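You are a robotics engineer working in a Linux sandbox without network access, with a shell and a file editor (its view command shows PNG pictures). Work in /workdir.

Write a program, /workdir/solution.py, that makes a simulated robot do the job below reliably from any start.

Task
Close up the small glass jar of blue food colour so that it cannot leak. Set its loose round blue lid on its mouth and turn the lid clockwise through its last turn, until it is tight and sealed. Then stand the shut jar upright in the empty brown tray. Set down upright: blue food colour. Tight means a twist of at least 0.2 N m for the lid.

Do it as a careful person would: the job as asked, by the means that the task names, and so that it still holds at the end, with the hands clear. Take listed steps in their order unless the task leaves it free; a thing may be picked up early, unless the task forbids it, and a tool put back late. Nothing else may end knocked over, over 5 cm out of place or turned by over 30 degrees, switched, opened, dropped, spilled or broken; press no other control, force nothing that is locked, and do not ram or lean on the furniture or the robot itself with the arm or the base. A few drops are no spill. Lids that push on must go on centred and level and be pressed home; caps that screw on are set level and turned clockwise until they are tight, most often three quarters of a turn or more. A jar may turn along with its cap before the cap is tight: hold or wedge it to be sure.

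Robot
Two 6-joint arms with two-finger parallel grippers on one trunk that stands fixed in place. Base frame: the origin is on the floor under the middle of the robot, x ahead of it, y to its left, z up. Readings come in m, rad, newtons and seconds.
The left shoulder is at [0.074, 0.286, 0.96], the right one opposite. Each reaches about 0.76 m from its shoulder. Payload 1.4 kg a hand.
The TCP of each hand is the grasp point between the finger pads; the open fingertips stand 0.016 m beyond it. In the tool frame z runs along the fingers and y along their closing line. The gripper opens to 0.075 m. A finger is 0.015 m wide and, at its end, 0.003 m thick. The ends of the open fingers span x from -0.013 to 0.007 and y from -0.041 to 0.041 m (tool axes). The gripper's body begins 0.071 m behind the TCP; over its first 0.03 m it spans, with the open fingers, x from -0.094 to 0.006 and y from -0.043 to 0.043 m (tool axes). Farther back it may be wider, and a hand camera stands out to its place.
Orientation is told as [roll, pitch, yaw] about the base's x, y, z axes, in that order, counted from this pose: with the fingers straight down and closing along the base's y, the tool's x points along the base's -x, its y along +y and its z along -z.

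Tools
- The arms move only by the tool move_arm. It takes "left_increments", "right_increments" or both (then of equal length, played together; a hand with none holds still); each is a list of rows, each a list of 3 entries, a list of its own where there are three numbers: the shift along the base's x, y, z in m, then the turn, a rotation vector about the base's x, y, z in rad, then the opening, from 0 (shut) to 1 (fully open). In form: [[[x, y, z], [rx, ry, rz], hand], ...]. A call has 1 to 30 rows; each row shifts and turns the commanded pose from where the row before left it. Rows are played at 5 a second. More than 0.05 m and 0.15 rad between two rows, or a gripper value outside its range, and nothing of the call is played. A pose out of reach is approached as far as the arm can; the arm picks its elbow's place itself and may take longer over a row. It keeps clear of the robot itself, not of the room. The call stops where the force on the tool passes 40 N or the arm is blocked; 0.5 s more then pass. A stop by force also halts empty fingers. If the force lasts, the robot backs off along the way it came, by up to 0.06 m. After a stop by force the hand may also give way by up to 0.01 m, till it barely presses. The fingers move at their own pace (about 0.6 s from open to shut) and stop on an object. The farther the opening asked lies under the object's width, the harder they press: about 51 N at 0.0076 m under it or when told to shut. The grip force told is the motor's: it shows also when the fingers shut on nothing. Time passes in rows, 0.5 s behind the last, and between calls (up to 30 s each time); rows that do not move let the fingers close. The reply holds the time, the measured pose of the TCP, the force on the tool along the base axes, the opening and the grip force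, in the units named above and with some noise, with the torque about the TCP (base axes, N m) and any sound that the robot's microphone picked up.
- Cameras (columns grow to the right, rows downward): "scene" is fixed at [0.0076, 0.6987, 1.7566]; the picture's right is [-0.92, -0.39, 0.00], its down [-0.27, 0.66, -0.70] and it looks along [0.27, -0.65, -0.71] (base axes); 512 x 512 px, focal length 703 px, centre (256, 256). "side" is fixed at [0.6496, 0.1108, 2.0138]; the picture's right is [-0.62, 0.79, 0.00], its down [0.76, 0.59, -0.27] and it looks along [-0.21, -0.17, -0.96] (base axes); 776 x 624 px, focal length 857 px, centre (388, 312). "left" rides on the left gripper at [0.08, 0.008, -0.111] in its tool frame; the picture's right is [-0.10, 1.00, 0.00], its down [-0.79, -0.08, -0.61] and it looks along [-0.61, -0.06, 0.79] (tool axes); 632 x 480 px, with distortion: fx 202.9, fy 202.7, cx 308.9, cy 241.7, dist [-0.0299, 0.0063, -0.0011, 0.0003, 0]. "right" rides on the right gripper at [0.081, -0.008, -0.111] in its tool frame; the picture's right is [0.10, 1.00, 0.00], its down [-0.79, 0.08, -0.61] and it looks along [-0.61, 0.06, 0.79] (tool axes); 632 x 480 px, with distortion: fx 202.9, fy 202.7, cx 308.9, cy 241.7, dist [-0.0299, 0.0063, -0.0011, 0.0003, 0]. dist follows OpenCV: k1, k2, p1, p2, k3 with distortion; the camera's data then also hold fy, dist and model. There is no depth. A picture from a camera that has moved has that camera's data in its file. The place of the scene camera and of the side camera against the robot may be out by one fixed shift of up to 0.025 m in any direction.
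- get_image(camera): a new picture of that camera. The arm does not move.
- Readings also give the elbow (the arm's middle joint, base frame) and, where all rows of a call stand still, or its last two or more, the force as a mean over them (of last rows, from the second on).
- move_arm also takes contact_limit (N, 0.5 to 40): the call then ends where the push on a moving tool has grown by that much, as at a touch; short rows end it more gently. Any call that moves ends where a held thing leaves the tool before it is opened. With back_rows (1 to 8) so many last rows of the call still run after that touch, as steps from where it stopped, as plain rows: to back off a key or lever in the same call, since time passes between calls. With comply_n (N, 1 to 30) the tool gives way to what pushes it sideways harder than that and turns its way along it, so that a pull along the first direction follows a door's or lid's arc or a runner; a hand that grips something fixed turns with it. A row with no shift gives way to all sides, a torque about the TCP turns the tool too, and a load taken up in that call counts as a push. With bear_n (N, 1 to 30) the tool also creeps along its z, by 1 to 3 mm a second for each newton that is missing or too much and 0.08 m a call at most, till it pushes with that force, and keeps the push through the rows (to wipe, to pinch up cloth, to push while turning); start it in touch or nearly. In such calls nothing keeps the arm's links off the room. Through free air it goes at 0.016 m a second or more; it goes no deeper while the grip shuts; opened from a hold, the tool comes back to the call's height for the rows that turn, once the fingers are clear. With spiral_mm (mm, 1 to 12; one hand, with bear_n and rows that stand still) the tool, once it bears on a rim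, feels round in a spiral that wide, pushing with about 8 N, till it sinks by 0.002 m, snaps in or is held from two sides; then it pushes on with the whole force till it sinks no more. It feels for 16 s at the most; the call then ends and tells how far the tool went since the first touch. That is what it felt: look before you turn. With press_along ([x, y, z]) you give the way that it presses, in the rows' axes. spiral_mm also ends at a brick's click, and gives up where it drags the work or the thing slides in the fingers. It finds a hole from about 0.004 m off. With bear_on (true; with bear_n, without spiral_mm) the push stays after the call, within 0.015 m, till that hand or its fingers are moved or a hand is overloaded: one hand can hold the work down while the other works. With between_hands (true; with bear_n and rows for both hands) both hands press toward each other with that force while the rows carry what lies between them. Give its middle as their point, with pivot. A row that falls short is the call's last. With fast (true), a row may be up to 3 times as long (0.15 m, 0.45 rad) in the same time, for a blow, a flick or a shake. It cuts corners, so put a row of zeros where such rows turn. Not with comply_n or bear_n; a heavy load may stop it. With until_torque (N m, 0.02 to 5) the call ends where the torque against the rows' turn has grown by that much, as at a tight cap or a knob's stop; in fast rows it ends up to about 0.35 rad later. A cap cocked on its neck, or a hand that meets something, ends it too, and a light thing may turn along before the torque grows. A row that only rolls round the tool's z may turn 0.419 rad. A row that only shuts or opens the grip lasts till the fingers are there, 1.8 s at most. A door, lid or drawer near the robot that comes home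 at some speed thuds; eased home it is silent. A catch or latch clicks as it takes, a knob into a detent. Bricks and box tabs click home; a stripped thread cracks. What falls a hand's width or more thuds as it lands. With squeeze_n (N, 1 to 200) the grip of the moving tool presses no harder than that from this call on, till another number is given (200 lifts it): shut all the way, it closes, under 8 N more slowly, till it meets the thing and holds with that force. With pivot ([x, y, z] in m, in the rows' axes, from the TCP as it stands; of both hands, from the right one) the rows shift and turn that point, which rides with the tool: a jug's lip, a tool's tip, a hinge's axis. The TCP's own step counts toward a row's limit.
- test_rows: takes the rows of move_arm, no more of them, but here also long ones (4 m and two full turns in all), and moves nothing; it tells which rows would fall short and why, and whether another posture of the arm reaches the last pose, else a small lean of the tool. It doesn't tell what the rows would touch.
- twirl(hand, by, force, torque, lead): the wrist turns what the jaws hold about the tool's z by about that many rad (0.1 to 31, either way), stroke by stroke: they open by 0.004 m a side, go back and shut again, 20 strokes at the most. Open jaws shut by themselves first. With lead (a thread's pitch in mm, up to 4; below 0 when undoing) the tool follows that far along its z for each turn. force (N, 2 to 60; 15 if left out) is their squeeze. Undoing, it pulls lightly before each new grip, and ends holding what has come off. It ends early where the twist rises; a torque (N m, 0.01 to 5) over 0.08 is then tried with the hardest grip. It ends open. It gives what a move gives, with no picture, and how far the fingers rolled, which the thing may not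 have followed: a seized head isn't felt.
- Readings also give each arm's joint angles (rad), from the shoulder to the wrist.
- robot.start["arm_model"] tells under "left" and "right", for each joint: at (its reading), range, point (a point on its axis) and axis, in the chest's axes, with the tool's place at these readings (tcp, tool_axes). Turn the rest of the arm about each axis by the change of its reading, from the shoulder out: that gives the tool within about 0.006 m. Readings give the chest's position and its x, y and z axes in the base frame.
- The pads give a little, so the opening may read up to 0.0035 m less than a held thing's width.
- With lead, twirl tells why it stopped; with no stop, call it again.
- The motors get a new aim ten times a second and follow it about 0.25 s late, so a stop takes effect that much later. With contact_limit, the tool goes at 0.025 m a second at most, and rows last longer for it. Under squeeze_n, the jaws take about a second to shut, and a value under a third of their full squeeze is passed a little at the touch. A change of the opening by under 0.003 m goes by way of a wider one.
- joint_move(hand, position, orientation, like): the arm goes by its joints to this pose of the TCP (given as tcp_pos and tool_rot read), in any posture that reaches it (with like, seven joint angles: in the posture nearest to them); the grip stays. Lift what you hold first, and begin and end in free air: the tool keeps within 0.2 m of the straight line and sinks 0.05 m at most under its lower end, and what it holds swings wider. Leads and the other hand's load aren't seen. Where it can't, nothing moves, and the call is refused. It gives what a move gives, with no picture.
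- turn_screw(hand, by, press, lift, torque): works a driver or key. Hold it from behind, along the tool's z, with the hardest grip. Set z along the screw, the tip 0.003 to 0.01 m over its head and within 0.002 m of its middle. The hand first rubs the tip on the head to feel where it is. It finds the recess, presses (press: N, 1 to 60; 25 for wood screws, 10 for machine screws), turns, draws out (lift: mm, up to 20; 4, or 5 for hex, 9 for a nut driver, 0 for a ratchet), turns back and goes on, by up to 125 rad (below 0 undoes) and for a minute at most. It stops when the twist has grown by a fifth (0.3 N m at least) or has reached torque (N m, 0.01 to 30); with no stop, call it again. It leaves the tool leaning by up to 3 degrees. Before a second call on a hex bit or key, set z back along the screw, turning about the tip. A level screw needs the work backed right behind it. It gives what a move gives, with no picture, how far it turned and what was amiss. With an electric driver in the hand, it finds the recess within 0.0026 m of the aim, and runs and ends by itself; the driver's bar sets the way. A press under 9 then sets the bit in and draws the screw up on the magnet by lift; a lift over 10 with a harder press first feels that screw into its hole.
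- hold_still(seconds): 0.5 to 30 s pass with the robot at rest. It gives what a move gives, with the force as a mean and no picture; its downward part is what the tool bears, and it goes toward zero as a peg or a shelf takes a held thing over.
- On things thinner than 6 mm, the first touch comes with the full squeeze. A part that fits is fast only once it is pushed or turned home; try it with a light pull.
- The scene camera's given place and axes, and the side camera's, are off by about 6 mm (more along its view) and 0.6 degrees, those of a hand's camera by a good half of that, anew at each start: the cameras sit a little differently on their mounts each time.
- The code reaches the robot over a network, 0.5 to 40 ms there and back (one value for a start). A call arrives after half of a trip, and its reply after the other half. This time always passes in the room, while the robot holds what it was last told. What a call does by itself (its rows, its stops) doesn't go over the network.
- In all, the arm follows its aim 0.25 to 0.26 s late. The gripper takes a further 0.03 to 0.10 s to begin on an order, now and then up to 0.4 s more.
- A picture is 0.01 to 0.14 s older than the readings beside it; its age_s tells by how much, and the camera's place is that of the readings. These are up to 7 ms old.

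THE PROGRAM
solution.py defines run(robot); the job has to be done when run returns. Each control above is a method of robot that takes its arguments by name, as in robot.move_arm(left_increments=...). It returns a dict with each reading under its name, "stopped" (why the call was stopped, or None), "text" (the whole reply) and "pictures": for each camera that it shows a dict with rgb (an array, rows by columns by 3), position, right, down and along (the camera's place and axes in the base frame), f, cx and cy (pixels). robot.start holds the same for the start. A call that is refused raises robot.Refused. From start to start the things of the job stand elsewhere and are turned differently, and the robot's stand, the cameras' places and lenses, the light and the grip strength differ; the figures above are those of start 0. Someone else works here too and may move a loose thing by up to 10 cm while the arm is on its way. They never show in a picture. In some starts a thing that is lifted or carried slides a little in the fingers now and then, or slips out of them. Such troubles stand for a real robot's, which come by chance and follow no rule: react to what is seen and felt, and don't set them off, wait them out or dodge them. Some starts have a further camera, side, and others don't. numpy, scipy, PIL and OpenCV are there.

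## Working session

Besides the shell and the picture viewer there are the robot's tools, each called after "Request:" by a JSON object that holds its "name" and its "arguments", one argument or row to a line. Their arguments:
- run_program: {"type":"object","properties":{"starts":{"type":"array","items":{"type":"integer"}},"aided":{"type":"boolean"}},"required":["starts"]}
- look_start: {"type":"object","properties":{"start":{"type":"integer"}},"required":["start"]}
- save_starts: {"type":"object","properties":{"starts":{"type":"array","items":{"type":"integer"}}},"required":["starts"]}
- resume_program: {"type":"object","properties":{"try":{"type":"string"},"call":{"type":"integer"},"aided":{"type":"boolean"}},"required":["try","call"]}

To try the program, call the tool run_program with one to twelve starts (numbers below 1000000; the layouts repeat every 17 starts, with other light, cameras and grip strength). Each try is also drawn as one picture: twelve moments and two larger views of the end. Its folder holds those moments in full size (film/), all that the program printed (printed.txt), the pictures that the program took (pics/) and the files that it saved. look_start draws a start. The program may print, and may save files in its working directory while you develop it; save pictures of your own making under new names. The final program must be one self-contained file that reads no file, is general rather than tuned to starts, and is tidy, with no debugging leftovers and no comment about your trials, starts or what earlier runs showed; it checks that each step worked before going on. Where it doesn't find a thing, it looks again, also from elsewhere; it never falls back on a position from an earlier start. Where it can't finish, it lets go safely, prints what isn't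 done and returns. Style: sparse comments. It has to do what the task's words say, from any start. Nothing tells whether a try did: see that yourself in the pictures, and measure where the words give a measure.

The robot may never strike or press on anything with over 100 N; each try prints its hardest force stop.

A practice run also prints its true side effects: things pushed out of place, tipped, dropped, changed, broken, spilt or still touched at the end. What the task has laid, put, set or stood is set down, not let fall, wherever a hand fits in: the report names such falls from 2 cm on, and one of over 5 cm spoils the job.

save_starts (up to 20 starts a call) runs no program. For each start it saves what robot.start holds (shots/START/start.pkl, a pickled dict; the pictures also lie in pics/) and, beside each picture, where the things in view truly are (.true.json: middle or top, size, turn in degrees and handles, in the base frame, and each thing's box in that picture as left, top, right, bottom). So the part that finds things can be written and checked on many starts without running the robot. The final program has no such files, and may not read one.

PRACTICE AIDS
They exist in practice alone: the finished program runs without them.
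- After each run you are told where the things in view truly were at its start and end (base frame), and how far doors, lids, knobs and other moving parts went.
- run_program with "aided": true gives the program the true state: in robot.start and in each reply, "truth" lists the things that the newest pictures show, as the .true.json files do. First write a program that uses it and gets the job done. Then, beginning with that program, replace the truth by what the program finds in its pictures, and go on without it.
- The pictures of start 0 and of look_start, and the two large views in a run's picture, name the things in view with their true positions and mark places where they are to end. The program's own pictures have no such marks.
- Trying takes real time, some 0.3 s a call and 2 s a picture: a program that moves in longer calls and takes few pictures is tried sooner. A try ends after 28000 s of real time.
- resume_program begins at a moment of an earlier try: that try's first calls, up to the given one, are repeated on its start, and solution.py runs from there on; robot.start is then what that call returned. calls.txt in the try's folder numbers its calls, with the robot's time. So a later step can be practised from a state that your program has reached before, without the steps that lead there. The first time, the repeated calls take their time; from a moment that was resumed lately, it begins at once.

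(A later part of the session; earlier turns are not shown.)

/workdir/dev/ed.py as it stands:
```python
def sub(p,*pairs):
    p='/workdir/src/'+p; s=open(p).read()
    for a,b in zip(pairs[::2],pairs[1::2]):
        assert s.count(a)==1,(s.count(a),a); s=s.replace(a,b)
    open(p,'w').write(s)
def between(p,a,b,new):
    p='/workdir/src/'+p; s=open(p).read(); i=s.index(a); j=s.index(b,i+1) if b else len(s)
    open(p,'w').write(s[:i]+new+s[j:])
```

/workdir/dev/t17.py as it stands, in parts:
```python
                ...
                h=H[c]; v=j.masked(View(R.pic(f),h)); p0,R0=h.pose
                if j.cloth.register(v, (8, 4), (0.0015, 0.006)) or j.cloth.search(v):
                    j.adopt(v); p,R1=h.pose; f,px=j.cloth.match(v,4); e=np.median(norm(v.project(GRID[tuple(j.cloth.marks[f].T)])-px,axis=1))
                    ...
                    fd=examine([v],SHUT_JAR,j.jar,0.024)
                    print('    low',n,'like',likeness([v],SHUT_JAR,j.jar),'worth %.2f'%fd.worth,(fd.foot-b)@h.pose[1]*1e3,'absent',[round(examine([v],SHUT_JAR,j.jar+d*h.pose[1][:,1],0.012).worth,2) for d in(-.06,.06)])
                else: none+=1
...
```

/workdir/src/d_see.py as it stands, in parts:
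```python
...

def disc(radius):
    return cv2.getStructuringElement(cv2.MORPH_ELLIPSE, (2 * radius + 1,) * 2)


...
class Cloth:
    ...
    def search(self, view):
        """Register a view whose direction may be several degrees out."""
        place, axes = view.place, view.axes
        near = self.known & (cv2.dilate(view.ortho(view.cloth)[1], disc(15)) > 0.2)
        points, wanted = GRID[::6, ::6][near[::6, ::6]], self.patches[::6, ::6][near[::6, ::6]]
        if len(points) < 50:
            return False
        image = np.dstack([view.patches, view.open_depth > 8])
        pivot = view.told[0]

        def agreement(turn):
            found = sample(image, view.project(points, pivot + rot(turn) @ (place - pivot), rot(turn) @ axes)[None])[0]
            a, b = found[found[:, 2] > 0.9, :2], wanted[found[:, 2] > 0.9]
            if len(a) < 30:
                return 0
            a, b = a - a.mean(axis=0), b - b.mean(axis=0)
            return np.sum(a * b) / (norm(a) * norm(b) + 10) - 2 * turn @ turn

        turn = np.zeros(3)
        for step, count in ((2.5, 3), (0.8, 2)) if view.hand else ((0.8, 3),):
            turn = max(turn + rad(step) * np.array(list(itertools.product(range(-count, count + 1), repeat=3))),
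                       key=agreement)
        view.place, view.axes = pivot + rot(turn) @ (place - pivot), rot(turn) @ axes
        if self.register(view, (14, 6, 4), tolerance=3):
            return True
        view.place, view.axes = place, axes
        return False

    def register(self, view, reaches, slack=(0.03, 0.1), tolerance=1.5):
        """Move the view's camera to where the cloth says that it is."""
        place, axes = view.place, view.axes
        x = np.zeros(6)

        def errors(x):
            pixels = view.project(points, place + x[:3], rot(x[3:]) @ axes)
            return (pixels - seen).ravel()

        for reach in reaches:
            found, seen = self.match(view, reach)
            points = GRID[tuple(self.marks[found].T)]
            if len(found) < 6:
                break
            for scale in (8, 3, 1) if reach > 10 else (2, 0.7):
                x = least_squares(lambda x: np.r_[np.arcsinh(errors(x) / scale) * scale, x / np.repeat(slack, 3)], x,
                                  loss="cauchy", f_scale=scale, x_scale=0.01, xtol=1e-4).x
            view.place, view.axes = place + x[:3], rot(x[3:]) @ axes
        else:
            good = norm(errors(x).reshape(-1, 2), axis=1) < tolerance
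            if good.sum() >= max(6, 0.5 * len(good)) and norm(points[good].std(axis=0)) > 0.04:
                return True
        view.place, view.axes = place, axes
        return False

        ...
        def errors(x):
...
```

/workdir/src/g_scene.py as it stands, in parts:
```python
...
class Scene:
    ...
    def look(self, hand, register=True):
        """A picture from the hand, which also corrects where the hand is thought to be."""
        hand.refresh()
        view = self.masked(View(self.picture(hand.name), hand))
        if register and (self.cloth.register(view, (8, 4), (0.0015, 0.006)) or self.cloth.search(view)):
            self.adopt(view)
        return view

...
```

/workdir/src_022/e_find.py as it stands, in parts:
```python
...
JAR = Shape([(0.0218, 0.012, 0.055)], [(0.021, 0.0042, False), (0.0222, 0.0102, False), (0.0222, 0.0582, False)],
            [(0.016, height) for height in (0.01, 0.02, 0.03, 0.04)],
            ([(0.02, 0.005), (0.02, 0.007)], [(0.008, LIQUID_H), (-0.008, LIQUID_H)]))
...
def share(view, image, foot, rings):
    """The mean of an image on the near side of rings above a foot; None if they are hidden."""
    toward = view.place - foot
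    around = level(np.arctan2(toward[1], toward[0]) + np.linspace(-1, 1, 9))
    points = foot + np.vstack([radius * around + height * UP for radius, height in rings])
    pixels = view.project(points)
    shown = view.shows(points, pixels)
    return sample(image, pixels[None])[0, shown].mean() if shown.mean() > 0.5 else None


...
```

```bash
cd /workdir; cat > dev/e.py <<'E'
from ed import *
sub('d_see.py','''                x = least_squares(lambda x: np.r_[np.arcsinh(errors(x) / scale) * scale, x / np.repeat(slack, 3)], x,
                                  loss="cauchy", f_scale=scale, x_scale=0.01, xtol=1e-4).x
''','''                x = least_squares(lambda x: np.r_[2 * scale * tamed(errors(x) / scale), x / np.repeat(slack, 3)], x,
                                  x_scale=0.01, xtol=1e-4).x
''','''def disc(radius):''','''def tamed(error):
    """An error that hardly grows beyond 1."""
    return np.sign(error) * np.sqrt(np.log1p(np.arcsinh(error) ** 2))


def disc(radius):''','self.register(view, (14, 6, 4), tolerance=3)','self.register(view, (14, 6, 4), (0.03, 0.1), tolerance=3, least=10)',
'reaches, slack=(0.03, 0.1), tolerance=1.5):','reaches=(8, 4), slack=(0.002, 0.007), tolerance=1.5, least=6):',
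'if len(found) < 6:','if len(found) < least:','max(6, 0.5 * len(good))','max(least, 0.5 * len(good))')
sub('g_scene.py','self.cloth.register(view, (8, 4), (0.0015, 0.006))','self.cloth.register(view)')
sub('e_find.py','(0.01, 0.02, 0.03, 0.04)]','(0.01, 0.02, 0.03, 0.04, 0.048)]')
E
python3 dev/e.py; sh dev/mk.sh dev/r3.py; sed -i 's/register(v, (8, 4), (0.0015, 0.006))/register(v)/; s/round(examine(\[v\],SHUT_JAR,j.jar+d\*h.pose\[1\]\[:,1\],0.012).worth,2)/round(float(examine([v],SHUT_JAR,j.jar+d*h.pose[1][:,1],0.012).worth),2)/' dev/t17.py
export OMP_NUM_THREADS=1; python3 dev/t17.py 022_start7 022_start2 022_start6 022_start8 021_start1 021_start3 > /tmp/a.txt 2>&1 & OMP_NUM_THREADS=1 python3 dev/t17.py 022_start9 022_start10 022_start11 022_start12 021_start4 021_start5 > /tmp/b.txt 2>&1; wait; cat /tmp/a.txt /tmp/b.txt | cut -c1-110
```

```text
022_start7 maperr [ 1.5 -1.5 -0. ] lid [ 0.9 -1.8] [array([-0.2,  0.2,  0.1,  5.6, -0.5,  3.6]), array([ 0.2, 
    low 149 like 0.981170654296875 worth 0.21 [-0.2  1.6  3.2] absent [-0.4, -0.07]
    low 171 like 1.0 worth 0.19 [-0.6 -1.2  4. ] absent [-0.4, -0.02]
    low 243 like None worth -0.40 [-0.3  1.2  2.9] absent [-0.4, -0.4]
    low 264 like None worth -0.40 [-0.2 -0.1  1.4] absent [-0.4, -0.4]
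    n 37 unreg 0 median [1.  0.2 0.4] max [3.  0.8 0.6] [array([-0.1,  0.3,  0.1,  5.3, -0.3,  3.3]), array([ 
022_start2 maperr [-0.5  1.5 -0. ] lid [-0.6  1.1] [array([ 0. ,  0.1,  0. ,  2.1,  1.6, -4.6]), array([ 0.2, 
    low 164 like None worth -0.40 [-0.1 -0.5  0.5] absent [-0.4, -0.4]
    low 273 like 1.0 worth -0.40 [-0.3 -1.1  2.5] absent [-0.4, -0.4]
    n 25 unreg 0 median [1.4 0.2 0.3] max [3.1 1.  0.6] [array([ 0.2,  0. ,  0.4,  2.1,  1.5, -4.8]), array([ 
022_start6 maperr [ 1.3 -0.3 -0. ] lid [ 0.  -0.3] [array([-0.1,  0.1, -0. , -0.3,  0.9,  0.1]), array([ 0. , 
    low 134 like 0.9572843313217163 worth 0.28 [ 0.2  1.2 -1.7] absent [-0.4, -0.14]
    low 235 like 0.9672514200210571 worth 0.36 [-0.1  0.8  1.4] absent [-0.4, -0.17]
    n 30 unreg 0 median [1.  0.2 0.2] max [2.6 0.7 0.5] [array([ 0.1, -0. , -0.2, -0. ,  0.8,  0.2]), array([ 
022_start8 maperr [ 1.2 -0.3 -0. ] lid [ 1.5 -0.9] [array([-0.1,  0. , -0.1, -3.1,  1.2,  2.1]), array([ 0.4, 
    low 135 like 0.9490007758140564 worth 0.32 [ 0.3  0.8 -2.6] absent [-0.23, -0.16]
    low 251 like 1.0 worth 0.28 [-0.2 -0.4  1.5] absent [-0.1, -0.16]
    n 26 unreg 0 median [1.3 0.2 0.4] max [3.3 0.7 1.2] [array([ 0.2,  0.1,  0.3, -3.3,  0.9,  2.2]), array([ 
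021_start1 maperr [-0.9  1.  -0. ] lid [-0.5  1.2] [array([-0.3,  0.1,  0. ,  1. , -1.8,  1.7]), array([0.2, 0
    low 187 like 1.0 worth 0.18 [ 0.1 -2.  -0.4] absent [-0.4, -0.4]
    low 291 like 1.0 worth 0.21 [-0.8 -1.7  4.2] absent [-0.4, -0.4]
    n 29 unreg 0 median [1.  0.2 0.3] max [3.1 0.8 1. ] [array([-0.5,  0.5,  0.1,  0.9, -2.1,  1.4]), array([0
021_start3 maperr [ 2.4 -0.3 -0. ] lid [ 1.6 -1. ] [array([-0.1,  0.1, -0. ,  0.2, -0.2,  1.1]), array([ 0.3, 
    low 153 like 0.8617299795150757 worth 0.25 [ 0.3 -1.  -2.5] absent [-0.17, -0.4]
    low 262 like 0.9653581380844116 worth 0.28 [-0.1 -0.8  1.4] absent [-0.14, -0.21]
    n 26 unreg 0 median [1.6 0.2 0.3] max [2.7 0.8 0.8] [array([-0. ,  0.2,  0.1,  0. , -0.4,  1.2]), array([ 
022_start9 maperr [ 2.6 -0.6 -0. ] lid [ 2.1 -1. ] [array([ 0.1,  0.1, -0. , -0.3,  2.3, -2.2]), array([ 0.1, 
    low 125 like 1.0 worth 0.29 [ 0.4  0.3 -4. ] absent [-0.22, -0.11]
    low 230 like 1.0 worth 0.29 [-0.  -0.5  0.2] absent [-0.4, -0.15]
    n 22 unreg 3 median [1.4 0.2 0.3] max [3.7 0.7 1. ] [array([ 0.5,  0.1,  0.3, -0.4,  2.4, -2. ]), array([ 
022_start10 maperr [ 2.2  0.3 -0. ] lid [1.6 0. ] [array([-0. ,  0.1, -0.1, -2.9,  0.8, -1.7]), array([-0.1,  
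    low 121 like 1.0 worth 0.30 [ 0.3 -0.2 -3. ] absent [0.03, -0.4]
    low 232 like 0.9736725091934204 worth 0.33 [-0.1  0.4  0.8] absent [-0.14, -0.4]
    n 23 unreg 0 median [1.  0.2 0.3] max [3.4 0.9 0.6] [array([-0. ,  0.4, -0.1, -3. ,  0.6, -1.9]), array([ 
022_start11 maperr [ 2.3 -0.  -0. ] lid [2.5 0.3] [array([-0.1,  0.2,  0.1,  4.1, -1.2,  4. ]), array([ 0.2,  
    low 133 like 1.0 worth 0.25 [-0.  -1.4 -0.2] absent [-0.4, -0.4]
    low 250 like 0.9756761789321899 worth 0.37 [-0.6 -0.8  3.2] absent [-0.4, -0.4]
    312 right 26 [5.6 1.3 0.2] [-0.2  0.1  5.6] [ -4. -95.  85.  -3.  -9. -41.]
    n 24 unreg 0 median [1.6 0.2 0.2] max [5.6 1.3 0.5] [array([ 0.3, -0.1,  0.3,  4.8, -1.3,  4.2]), array([ 
022_start12 maperr [ 3.  -1.1 -0. ] lid [ 2.5 -0.1] [array([-0.3,  0.1,  0. ,  1.5, -0.6,  0.6]), array([ 0.4,
    low 136 like 1.0 worth 0.34 [ 0.4  0.8 -2.2] absent [-0.02, -0.09]
    low 246 like 0.9997007846832275 worth 0.36 [-0.   0.9  0.1] absent [0.06, -0.04]
    362 right 27 [4.2 0.9 0.2] [0.9 0.9 4. ] [ -4. -86.  76.   2.  -7. -38.]
    n 29 unreg 2 median [1.2 0.2 0.3] max [4.2 0.9 0.7] [array([-0. ,  0.2, -0.1,  1.8, -0.8,  0.7]), array([0
021_start4 maperr [ 0.  -2.1 -0. ] lid [ 1.3 -2.4] [array([ 0. ,  0.2, -0. ,  0.8,  1. , -2.1]), array([-0.1, 
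    low 134 like 0.7805878520011902 worth 0.30 [ 0.  -1.3 -0.5] absent [0.06, -0.22]
    low 251 like 1.0 worth 0.36 [-0.3 -1.6  2.4] absent [-0.1, -0.08]
    low 257 like 1.0 worth 0.35 [-0.2 -1.6  2.1] absent [-0.08, -0.09]
    n 31 unreg 0 median [1.3 0.2 0.3] max [2.8 0.6 0.6] [array([ 0.1,  0.2,  0. ,  0.7,  0.7, -2.1]), array([-
021_start5 maperr [ 2.3 -0.7 -0. ] lid [ 2.2 -1. ] [array([-0.3,  0. ,  0. ,  1.6, -0.8,  4.1]), array([0.2, 0
    low 138 like 1.0 worth 0.28 [ 0.3 -0.9 -2. ] absent [-0.4, -0.4]
    low 238 like 0.981019139289856 worth 0.25 [-0.2 -1.5  1. ] absent [-0.2, -0.4]
    n 24 unreg 0 median [1.5 0.2 0.3] max [2.8 0.5 0.8] [array([-0.2,  0.4,  0.1,  1.5, -1.1,  4.1]), array([ 
```

```bash
cd /workdir; cat > dev/e.py <<'E'
from ed import *
sub('e_find.py','if shown.mean() > 0.5 else None','if shown.mean() > 0.35 else None')
E
python3 dev/e.py; sh dev/mk.sh dev/r3.py; OMP_NUM_THREADS=1 timeout 500 python3 dev/mock.py base | cut -c1-40 | tr '\n' ';'
```

```text
0 ok 2s seating (0.67 r+13/16 r+17/16 [ ;1 ok 2s seating (0.94 r+22/36 r+42/36 [4;2 ok 3s seating (0.64 r+66/51 r+25/51 [5;3 ok 2s seating (0.94 r+54/36 r+23/36 [5;4 ok 3s seating (0.22 r-15/24 r+15/24 [ ;5 ok 2s seating (0.70 r+18/47 r+39/47 [5;6 ok 2s seating (0.94 r+12/36 r+25/36 [5;7 ok 2s seating (0.94 r+18/36 r+21/36 [6;8 ok 1s seating (0.94 r+20/36 r+32/36 [5;9 ok 2s seating (1.00 r+18/30 r+35/30 [4;10 ok 1s seating (0.94 r+18/36 r+28/36 [;11 ok 2s seating (0.94 r+12/36 r+26/36 [;12 ok 3s seating (0.76 r+1/16 r+8/16 [ 5;13 ok 2s seating (1.00 r+18/30 r+39/30 [;14 ok 5s seating (0.00 - - - -) shift ja;15 ok 3s seating (0.00 - - - -) shift ja;16 ok 2s seating (1.00 r+9/30 r+17/30 [ ;
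```

Request:
{"name": "run_program", "arguments": {
  "starts": [7,12,13,14,15,16,18,19,20,21],
  "aided": true
}}

```text
start 7: the program ran to its end; ended at 317 s after 323 calls; force stops 0; side effects: none; picture: runs/023_start7/film.png
truly, at the start (base frame, m): blue food colour jar middle [0.631, -0.083, 0.81], turned -102.0 degrees; rack tray top [0.301, 0.135, 0.763], turned -38.0 degrees; spare tray middle [0.301, 0.135, 0.768], turned -38.0 degrees; lid middle [0.552, -0.141, 0.769], turned -45.0 degrees; hair tie middle [0.599, 0.111, 0.762]; tall cup middle [0.563, 0.293, 0.783], turned 156.0 degrees; leaf jelly middle [0.394, 0.414, 0.773]; leaf jelly middle [0.463, 0.393, 0.773]; leaf jelly middle [0.43, 0.408, 0.773]; leaf jelly middle [0.359, 0.43, 0.773]; leaf jelly middle [0.497, 0.384, 0.773]; cup lid middle [0.582, 0.352, 0.785], turned 156.0 degrees; leaf jelly middle [0.404, 0.456, 0.773]; hair tie middle [0.665, 0.073, 0.762]; leaf jelly middle [0.475, 0.433, 0.773]; leaf jelly middle [0.439, 0.451, 0.773]
truly, at the end (base frame, m): blue food colour jar middle [0.305, 0.139, 0.813], turned -61.0 degrees; rack tray top [0.301, 0.135, 0.763], turned -38.0 degrees; lid middle [0.305, 0.139, 0.857], turned 89.0 degrees; leaf jelly middle [0.359, 0.43, 0.773]; leaf jelly middle [0.394, 0.414, 0.773]; leaf jelly middle [0.43, 0.408, 0.773]; leaf jelly middle [0.404, 0.456, 0.773]; leaf jelly middle [0.463, 0.393, 0.773]; leaf jelly middle [0.375, 0.478, 0.773]; leaf jelly middle [0.439, 0.451, 0.773]; dessert fork middle [0.228, 0.465, 0.767], turned -43.0 degrees; leaf jelly middle [0.497, 0.384, 0.773]; leaf jelly middle [0.475, 0.433, 0.773]; fork tray middle [0.227, 0.482, 0.768], turned -44.0 degrees; blossom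 jelly middle [0.397, 0.523, 0.771]; blossom jelly middle [0.437, 0.504, 0.771]
DONE 316.6 323 turned 270 J [305 139 813] y-61 t0 L [305 139 857] y89 t0

start 12: the program ran to its end; ended at 321 s after 330 calls; force stops 0; side effects: none; picture: runs/023_start12/film.png
truly, at the start (base frame, m): blue food colour jar middle [0.514, -0.232, 0.81], turned 141.0 degrees; rack tray top [0.358, 0.159, 0.763], turned 39.0 degrees; spare tray middle [0.358, 0.159, 0.768], turned 39.0 degrees; lid middle [0.587, -0.177, 0.769], turned -45.0 degrees; hair tie crimp middle [0.618, 0.06, 0.762], turned -45.0 degrees; hair tie middle [0.634, 0.076, 0.762]; leaf jelly middle [0.429, 0.379, 0.773]; leaf jelly middle [0.394, 0.395, 0.773]; tall cup middle [0.598, 0.258, 0.783], turned 156.0 degrees; leaf jelly middle [0.465, 0.373, 0.773]; leaf jelly middle [0.498, 0.357, 0.773]; dessert fork middle [0.263, 0.43, 0.767], turned -43.0 degrees
truly, at the end (base frame, m): blue food colour jar middle [0.364, 0.165, 0.813], turned -168.0 degrees; rack tray top [0.358, 0.159, 0.763], turned 39.0 degrees; lid middle [0.364, 0.165, 0.857], turned 103.0 degrees; leaf jelly middle [0.394, 0.395, 0.773]; leaf jelly middle [0.429, 0.379, 0.773]; dessert fork middle [0.263, 0.43, 0.767], turned -43.0 degrees; leaf jelly middle [0.41, 0.443, 0.773]; fork tray middle [0.262, 0.446, 0.768], turned -44.0 degrees; leaf jelly middle [0.465, 0.373, 0.773]; leaf jelly middle [0.44, 0.421, 0.773]; dessert fork middle [0.262, 0.463, 0.767], turned 137.0 degrees; leaf jelly middle [0.474, 0.416, 0.773]; leaf jelly middle [0.498, 0.357, 0.773]; spare tray middle [0.358, 0.159, 0.768], turned 39.0 degrees; blossom jelly middle [0.432, 0.488, 0.771]; leaf jelly middle [0.511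, 0.398, 0.773]
DONE 320.9 330 turned 273 J [364 165 813] y-168 t0 L [364 165 857] y103 t0

start 13: the program ran to its end; ended at 331 s after 338 calls; force stops 0; side effects: none; picture: runs/023_start13/film.png
truly, at the start (base frame, m): blue food colour jar middle [0.509, 0.064, 0.81], turned -63.0 degrees; rack tray top [0.228, 0.177, 0.763], turned -118.0 degrees; spare tray middle [0.228, 0.177, 0.768], turned -118.0 degrees; lid middle [0.552, -0.141, 0.769], turned -45.0 degrees; leaf jelly middle [0.394, 0.414, 0.773]; leaf jelly middle [0.359, 0.43, 0.773]; leaf jelly middle [0.43, 0.408, 0.773]; leaf jelly middle [0.463, 0.393, 0.773]; tall cup middle [0.563, 0.293, 0.783], turned 156.0 degrees; leaf jelly middle [0.497, 0.384, 0.773]; dessert fork middle [0.228, 0.465, 0.767], turned -43.0 degrees; leaf jelly middle [0.404, 0.456, 0.773]; hair tie middle [0.599, 0.111, 0.762]; leaf jelly middle [0.439, 0.451, 0.773]; leaf jelly middle [0.475, 0.433, 0.773]; leaf jelly middle [0.375, 0.478, 0.773]
truly, at the end (base frame, m): blue food colour jar middle [0.23, 0.182, 0.813], turned 27.0 degrees; rack tray top [0.228, 0.177, 0.763], turned -118.0 degrees; lid middle [0.23, 0.182, 0.857], turned 156.0 degrees; leaf jelly middle [0.359, 0.43, 0.773]; leaf jelly middle [0.394, 0.414, 0.773]; leaf jelly middle [0.43, 0.408, 0.773]; leaf jelly middle [0.404, 0.456, 0.773]; leaf jelly middle [0.463, 0.393, 0.773]; leaf jelly middle [0.375, 0.478, 0.773]; leaf jelly middle [0.439, 0.451, 0.773]; dessert fork middle [0.228, 0.465, 0.767], turned -43.0 degrees; leaf jelly middle [0.497, 0.384, 0.773]; leaf jelly middle [0.475, 0.433, 0.773]; fork tray middle [0.227, 0.482, 0.768], turned -44.0 degrees; spare tray middle [0.228, 0.177,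 0.768], turned -118.0 degrees; blossom jelly middle [0.397, 0.523, 0.771]
DONE 330.6 338 turned 273 J [230 182 813] y27 t0 L [230 182 857] y156 t0

start 14: the program ran to its end; ended at 785 s after 780 calls; force stops 0; side effects: none; picture: runs/023_start14/film.png
truly, at the start (base frame, m): blue food colour jar middle [0.752, -0.148, 0.81], turned 118.0 degrees; rack tray top [0.448, 0.062, 0.763], turned 30.0 degrees; spare tray middle [0.448, 0.062, 0.768], turned 30.0 degrees
truly, at the end (base frame, m): blue food colour jar middle [0.453, 0.069, 0.813], turned 162.0 degrees; rack tray top [0.448, 0.062, 0.763], turned 30.0 degrees; dessert fork middle [0.334, 0.43, 0.767], turned -43.0 degrees; fork tray middle [0.333, 0.446, 0.768], turned -44.0 degrees; dessert fork middle [0.333, 0.463, 0.767], turned 137.0 degrees; leaf jelly middle [0.465, 0.395, 0.773]; leaf jelly middle [0.5, 0.379, 0.773]; leaf jelly middle [0.481, 0.443, 0.773]; leaf jelly middle [0.51, 0.421, 0.773]; leaf jelly middle [0.536, 0.372, 0.773]; rose jelly middle [0.371, 0.557, 0.773]; leaf jelly middle [0.545, 0.415, 0.773]; blossom jelly middle [0.503, 0.488, 0.771]; leaf jelly middle [0.569, 0.357, 0.773]; lid middle [0.453, 0.069, 0.857], turned 65.0 degrees; blossom jelly middle [0.543, 0.469, 0.771]
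   STOP 285 stopped in row 2 (left hand): the arm was blocked; the commanded pose is now the measured one | J [ 524 -112  810] y139 t0 L [ 524 -112  858] y-55 t0
Looking again, as the left arm stopped short (stopped in row 2 (left hand): the arm was blocked; the commanded pose is now the measured one).
   STOP 341 stopped in row 2 (left hand): the arm was blocked; the commanded pose is now the measured one | J [ 525 -113  810] y139 t0 L [ 525 -113  858] y-71 t0
Looking again, as the left arm stopped short (stopped in row 2 (left hand): the arm was blocked; the commanded pose is now the measured one).
   STOP 397 stopped in row 2 (left hand): the arm was blocked; the commanded pose is now the measured one | J [ 526 -114  810] y139 t0 L [ 526 -114  857] y-102 t0
Looking again, as the left arm stopped short (stopped in row 2 (left hand): the arm was blocked; the commanded pose is now the measured one).
   STOP 457 stopped in row 2 (left hand): the arm was blocked; the commanded pose is now the measured one | J [ 525 -113  810] y139 t0 L [ 525 -114  857] y-117 t0
Looking again, as the left arm stopped short (stopped in row 2 (left hand): the arm was blocked; the commanded pose is now the measured one).
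   STOP 513 stopped in row 3 (left hand): the arm was blocked; the commanded pose is now the measured one | J [ 526 -113  810] y139 t0 L [ 526 -113  857] y-117 t0
Looking again, as the left arm stopped short (stopped in row 3 (left hand): the arm was blocked; the commanded pose is now the measured one).
DONE 784.7 780 turned 235 J [453  69 813] y162 t0 L [453  69 857] y65 t0

start 15: the program ran to its end; ended at 358 s after 376 calls; force stops 0; side effects: none; picture: runs/023_start15/film.png
truly, at the start (base frame, m): blue food colour jar middle [0.712, 0.03, 0.81], turned 155.0 degrees; rack tray top [0.431, 0.147, 0.763], turned 131.0 degrees; spare tray middle [0.431, 0.147, 0.768], turned 131.0 degrees; lid middle [0.622, -0.071, 0.769], turned -45.0 degrees; leaf jelly middle [0.465, 0.485, 0.773]; leaf jelly middle [0.43, 0.501, 0.773]
truly, at the end (base frame, m): blue food colour jar middle [0.432, 0.151, 0.813], turned -160.0 degrees; rack tray top [0.431, 0.147, 0.763], turned 131.0 degrees; lid middle [0.432, 0.151, 0.857], turned 21.0 degrees; leaf jelly middle [0.43, 0.501, 0.773]; leaf jelly middle [0.465, 0.485, 0.773]; dessert fork middle [0.298, 0.536, 0.767], turned -43.0 degrees; spare tray middle [0.431, 0.147, 0.768], turned 131.0 degrees; leaf jelly middle [0.5, 0.478, 0.773]; fork tray middle [0.298, 0.552, 0.768], turned -44.0 degrees; leaf jelly middle [0.533, 0.463, 0.773]; leaf jelly middle [0.475, 0.527, 0.773]; dessert fork middle [0.297, 0.569, 0.767], turned 137.0 degrees; leaf jelly middle [0.445, 0.549, 0.773]; leaf jelly middle [0.51, 0.521, 0.773]; leaf jelly middle [0.568, 0.454, 0.773]; leaf jelly middle [0.546, 0.504, 0.773]
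DONE 357.8 376 turned 271 J [432 151 813] y-160 t0 L [432 151 857] y21 t0

start 16: the program ran to its end; ended at 319 s after 325 calls; force stops 0; side effects: none; picture: runs/023_start16/film.png
truly, at the start (base frame, m): blue food colour jar middle [0.464, -0.175, 0.81], turned -22.0 degrees; rack tray top [0.289, 0.168, 0.763], turned -132.0 degrees; spare tray middle [0.289, 0.168, 0.768], turned -132.0 degrees; lid middle [0.622, -0.212, 0.769], turned -45.0 degrees; dessert fork middle [0.298, 0.395, 0.767], turned -43.0 degrees; leaf jelly middle [0.43, 0.359, 0.773]; leaf jelly middle [0.465, 0.344, 0.773]; fork tray middle [0.298, 0.411, 0.768], turned -44.0 degrees; leaf jelly middle [0.5, 0.337, 0.773]; dessert fork middle [0.297, 0.427, 0.767], turned 137.0 degrees; leaf jelly middle [0.533, 0.322, 0.773]; leaf jelly middle [0.475, 0.385, 0.773]; leaf jelly middle [0.445, 0.407, 0.773]; leaf jelly middle [0.568, 0.313, 0.773]; tall cup middle [0.634, 0.222, 0.783], turned 156.0 degrees; leaf jelly middle [0.51, 0.38, 0.773]
truly, at the end (base frame, m): blue food colour jar middle [0.292, 0.172, 0.813], turned 19.0 degrees; rack tray top [0.289, 0.168, 0.763], turned -132.0 degrees; lid middle [0.292, 0.172, 0.857], turned 95.0 degrees; dessert fork middle [0.298, 0.395, 0.767], turned -43.0 degrees; fork tray middle [0.298, 0.411, 0.768], turned -44.0 degrees; leaf jelly middle [0.43, 0.359, 0.773]; dessert fork middle [0.297, 0.427, 0.767], turned 137.0 degrees; leaf jelly middle [0.465, 0.344, 0.773]; leaf jelly middle [0.445, 0.407, 0.773]; leaf jelly middle [0.475, 0.385, 0.773]; leaf jelly middle [0.5, 0.337, 0.773]; spare tray middle [0.289, 0.168, 0.768], turned -132.0 degrees; blossom jelly middle [0.467, 0.452, 0.771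]; leaf jelly middle [0.51, 0.38, 0.773]; rose jelly middle [0.336, 0.522, 0.773]; leaf jelly middle [0.533, 0.322, 0.773]
DONE 318.5 325 turned 272 J [292 172 813] y19 t0 L [292 172 857] y95 t0

start 18: the program ran to its end; ended at 341 s after 359 calls; force stops 0; side effects: none; picture: runs/023_start18/film.png
truly, at the start (base frame, m): blue food colour jar middle [0.465, 0.071, 0.81], turned -33.0 degrees; rack tray top [0.336, 0.244, 0.763], turned -136.0 degrees; spare tray middle [0.336, 0.244, 0.768], turned -136.0 degrees; lid middle [0.622, -0.071, 0.769], turned -45.0 degrees; hair tie crimp middle [0.653, 0.165, 0.762], turned -45.0 degrees; hair tie middle [0.67, 0.182, 0.762]; leaf jelly middle [0.465, 0.485, 0.773]; leaf jelly middle [0.43, 0.501, 0.773]; leaf jelly middle [0.5, 0.478, 0.773]; tall cup middle [0.634, 0.364, 0.783], turned 156.0 degrees; dessert fork middle [0.298, 0.536, 0.767], turned -43.0 degrees; leaf jelly middle [0.533, 0.463, 0.773]
truly, at the end (base frame, m): blue food colour jar middle [0.339, 0.242, 0.813], turned -72.0 degrees; rack tray top [0.337, 0.243, 0.763], turned -136.0 degrees; lid middle [0.339, 0.242, 0.857], turned 26.0 degrees; spare tray middle [0.337, 0.243, 0.768], turned -136.0 degrees; leaf jelly middle [0.43, 0.501, 0.773]; leaf jelly middle [0.465, 0.485, 0.773]; dessert fork middle [0.298, 0.536, 0.767], turned -43.0 degrees; leaf jelly middle [0.5, 0.478, 0.773]; fork tray middle [0.298, 0.552, 0.768], turned -44.0 degrees; leaf jelly middle [0.533, 0.463, 0.773]; leaf jelly middle [0.475, 0.527, 0.773]; leaf jelly middle [0.445, 0.549, 0.773]; dessert fork middle [0.297, 0.569, 0.767], turned 137.0 degrees; leaf jelly middle [0.51, 0.521, 0.773]; leaf jelly middle [0.568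, 0.454, 0.773]; leaf jelly middle [0.546, 0.504, 0.773]
DONE 340.4 359 turned 282 J [339 242 813] y-72 t0 L [339 242 857] y26 t0

start 19: the program ran to its end; ended at 321 s after 318 calls; force stops 0; side effects: none; picture: runs/023_start19/film.png
truly, at the start (base frame, m): blue food colour jar middle [0.588, -0.049, 0.81], turned -137.0 degrees; rack tray top [0.42, 0.143, 0.763], turned -64.0 degrees; spare tray middle [0.42, 0.143, 0.768], turned -64.0 degrees; lid middle [0.658, -0.106, 0.769], turned -45.0 degrees; hair tie crimp middle [0.689, 0.13, 0.762], turned -45.0 degrees; hair tie middle [0.705, 0.146, 0.762]; leaf jelly middle [0.5, 0.45, 0.773]; leaf jelly middle [0.465, 0.465, 0.773]
truly, at the end (base frame, m): blue food colour jar middle [0.421, 0.146, 0.813], turned -114.0 degrees; rack tray top [0.42, 0.143, 0.763], turned -64.0 degrees; lid middle [0.421, 0.146, 0.857], turned 27.0 degrees; dessert fork middle [0.334, 0.501, 0.767], turned -43.0 degrees; leaf jelly middle [0.465, 0.465, 0.773]; fork tray middle [0.333, 0.517, 0.768], turned -44.0 degrees; leaf jelly middle [0.5, 0.45, 0.773]; dessert fork middle [0.333, 0.534, 0.767], turned 137.0 degrees; spare tray middle [0.42, 0.143, 0.768], turned -64.0 degrees; leaf jelly middle [0.536, 0.443, 0.773]; leaf jelly middle [0.481, 0.513, 0.773]; leaf jelly middle [0.51, 0.491, 0.773]; leaf jelly middle [0.569, 0.428, 0.773]; leaf jelly middle [0.545, 0.486, 0.773]; blossom jelly middle [0.503, 0.558, 0.771]; leaf jelly middle [0.603, 0.419, 0.773]
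DONE 320.3 318 turned 274 J [421 146 813] y-114 t0 L [421 146 857] y27 t0

start 20: the program ran to its end; ended at 353 s after 369 calls; force stops 0; side effects: none; picture: runs/023_start20/film.png
truly, at the start (base frame, m): blue food colour jar middle [0.579, -0.084, 0.81], turned 128.0 degrees; rack tray top [0.39, 0.112, 0.763], turned 51.0 degrees; spare tray middle [0.39, 0.112, 0.768], turned 51.0 degrees; lid middle [0.552, -0.141, 0.769], turned -45.0 degrees; hair tie middle [0.599, 0.111, 0.762]; tall cup middle [0.563, 0.293, 0.783], turned 156.0 degrees; leaf jelly middle [0.394, 0.414, 0.773]; leaf jelly middle [0.359, 0.43, 0.773]
truly, at the end (base frame, m): blue food colour jar middle [0.391, 0.115, 0.813], turned 157.0 degrees; rack tray top [0.39, 0.112, 0.763], turned 51.0 degrees; leaf jelly middle [0.359, 0.43, 0.773]; leaf jelly middle [0.394, 0.414, 0.773]; leaf jelly middle [0.43, 0.408, 0.773]; lid middle [0.391, 0.115, 0.857], turned 43.0 degrees; leaf jelly middle [0.404, 0.456, 0.773]; leaf jelly middle [0.463, 0.393, 0.773]; leaf jelly middle [0.375, 0.478, 0.773]; leaf jelly middle [0.439, 0.451, 0.773]; dessert fork middle [0.228, 0.465, 0.767], turned -43.0 degrees; leaf jelly middle [0.497, 0.384, 0.773]; leaf jelly middle [0.475, 0.433, 0.773]; fork tray middle [0.227, 0.482, 0.768], turned -44.0 degrees; blossom jelly middle [0.397, 0.523, 0.771]; blossom jelly middle [0.437, 0.504, 0.771]
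Looking again, as the jar has slipped in the fingers.
DONE 352.4 369 turned 272 J [391 115 813] y157 t0 L [391 115 857] y43 t0

start 21: the program ran to its end; ended at 335 s after 343 calls; force stops 0; side effects: none; picture: runs/023_start21/film.png
truly, at the start (base frame, m): blue food colour jar middle [0.552, -0.165, 0.81], turned -92.0 degrees; rack tray top [0.32, 0.11, 0.763], turned -124.0 degrees; spare tray middle [0.32, 0.11, 0.768], turned -124.0 degrees; lid middle [0.622, -0.212, 0.769], turned -45.0 degrees; dessert fork middle [0.298, 0.395, 0.767], turned -43.0 degrees; leaf jelly middle [0.43, 0.359, 0.773]; leaf jelly middle [0.465, 0.344, 0.773]; fork tray middle [0.298, 0.411, 0.768], turned -44.0 degrees; leaf jelly middle [0.5, 0.337, 0.773]; leaf jelly middle [0.533, 0.322, 0.773]; dessert fork middle [0.297, 0.427, 0.767], turned 137.0 degrees; leaf jelly middle [0.475, 0.385, 0.773]; hair tie crimp middle [0.653, 0.024, 0.762], turned -45.0 degrees; tall cup middle [0.634, 0.222, 0.783], turned 156.0 degrees; leaf jelly middle [0.445, 0.407, 0.773]; leaf jelly middle [0.568, 0.313, 0.773]
truly, at the end (base frame, m): blue food colour jar middle [0.323, 0.116, 0.813], turned -58.0 degrees; rack tray top [0.32, 0.11, 0.763], turned -124.0 degrees; dessert fork middle [0.298, 0.395, 0.767], turned -43.0 degrees; fork tray middle [0.298, 0.411, 0.768], turned -44.0 degrees; leaf jelly middle [0.43, 0.359, 0.773]; lid middle [0.323, 0.116, 0.857], turned 86.0 degrees; dessert fork middle [0.297, 0.427, 0.767], turned 137.0 degrees; leaf jelly middle [0.465, 0.344, 0.773]; leaf jelly middle [0.445, 0.407, 0.773]; leaf jelly middle [0.475, 0.385, 0.773]; leaf jelly middle [0.5, 0.337, 0.773]; blossom jelly middle [0.467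, 0.452, 0.771]; leaf jelly middle [0.51, 0.38, 0.773]; rose jelly middle [0.336, 0.522, 0.773]; leaf jelly middle [0.533, 0.322, 0.773]; blossom jelly middle [0.508, 0.433, 0.771]
DONE 334.8 343 turned 281 J [323 116 813] y-58 t0 L [323 116 857] y86 t0
```

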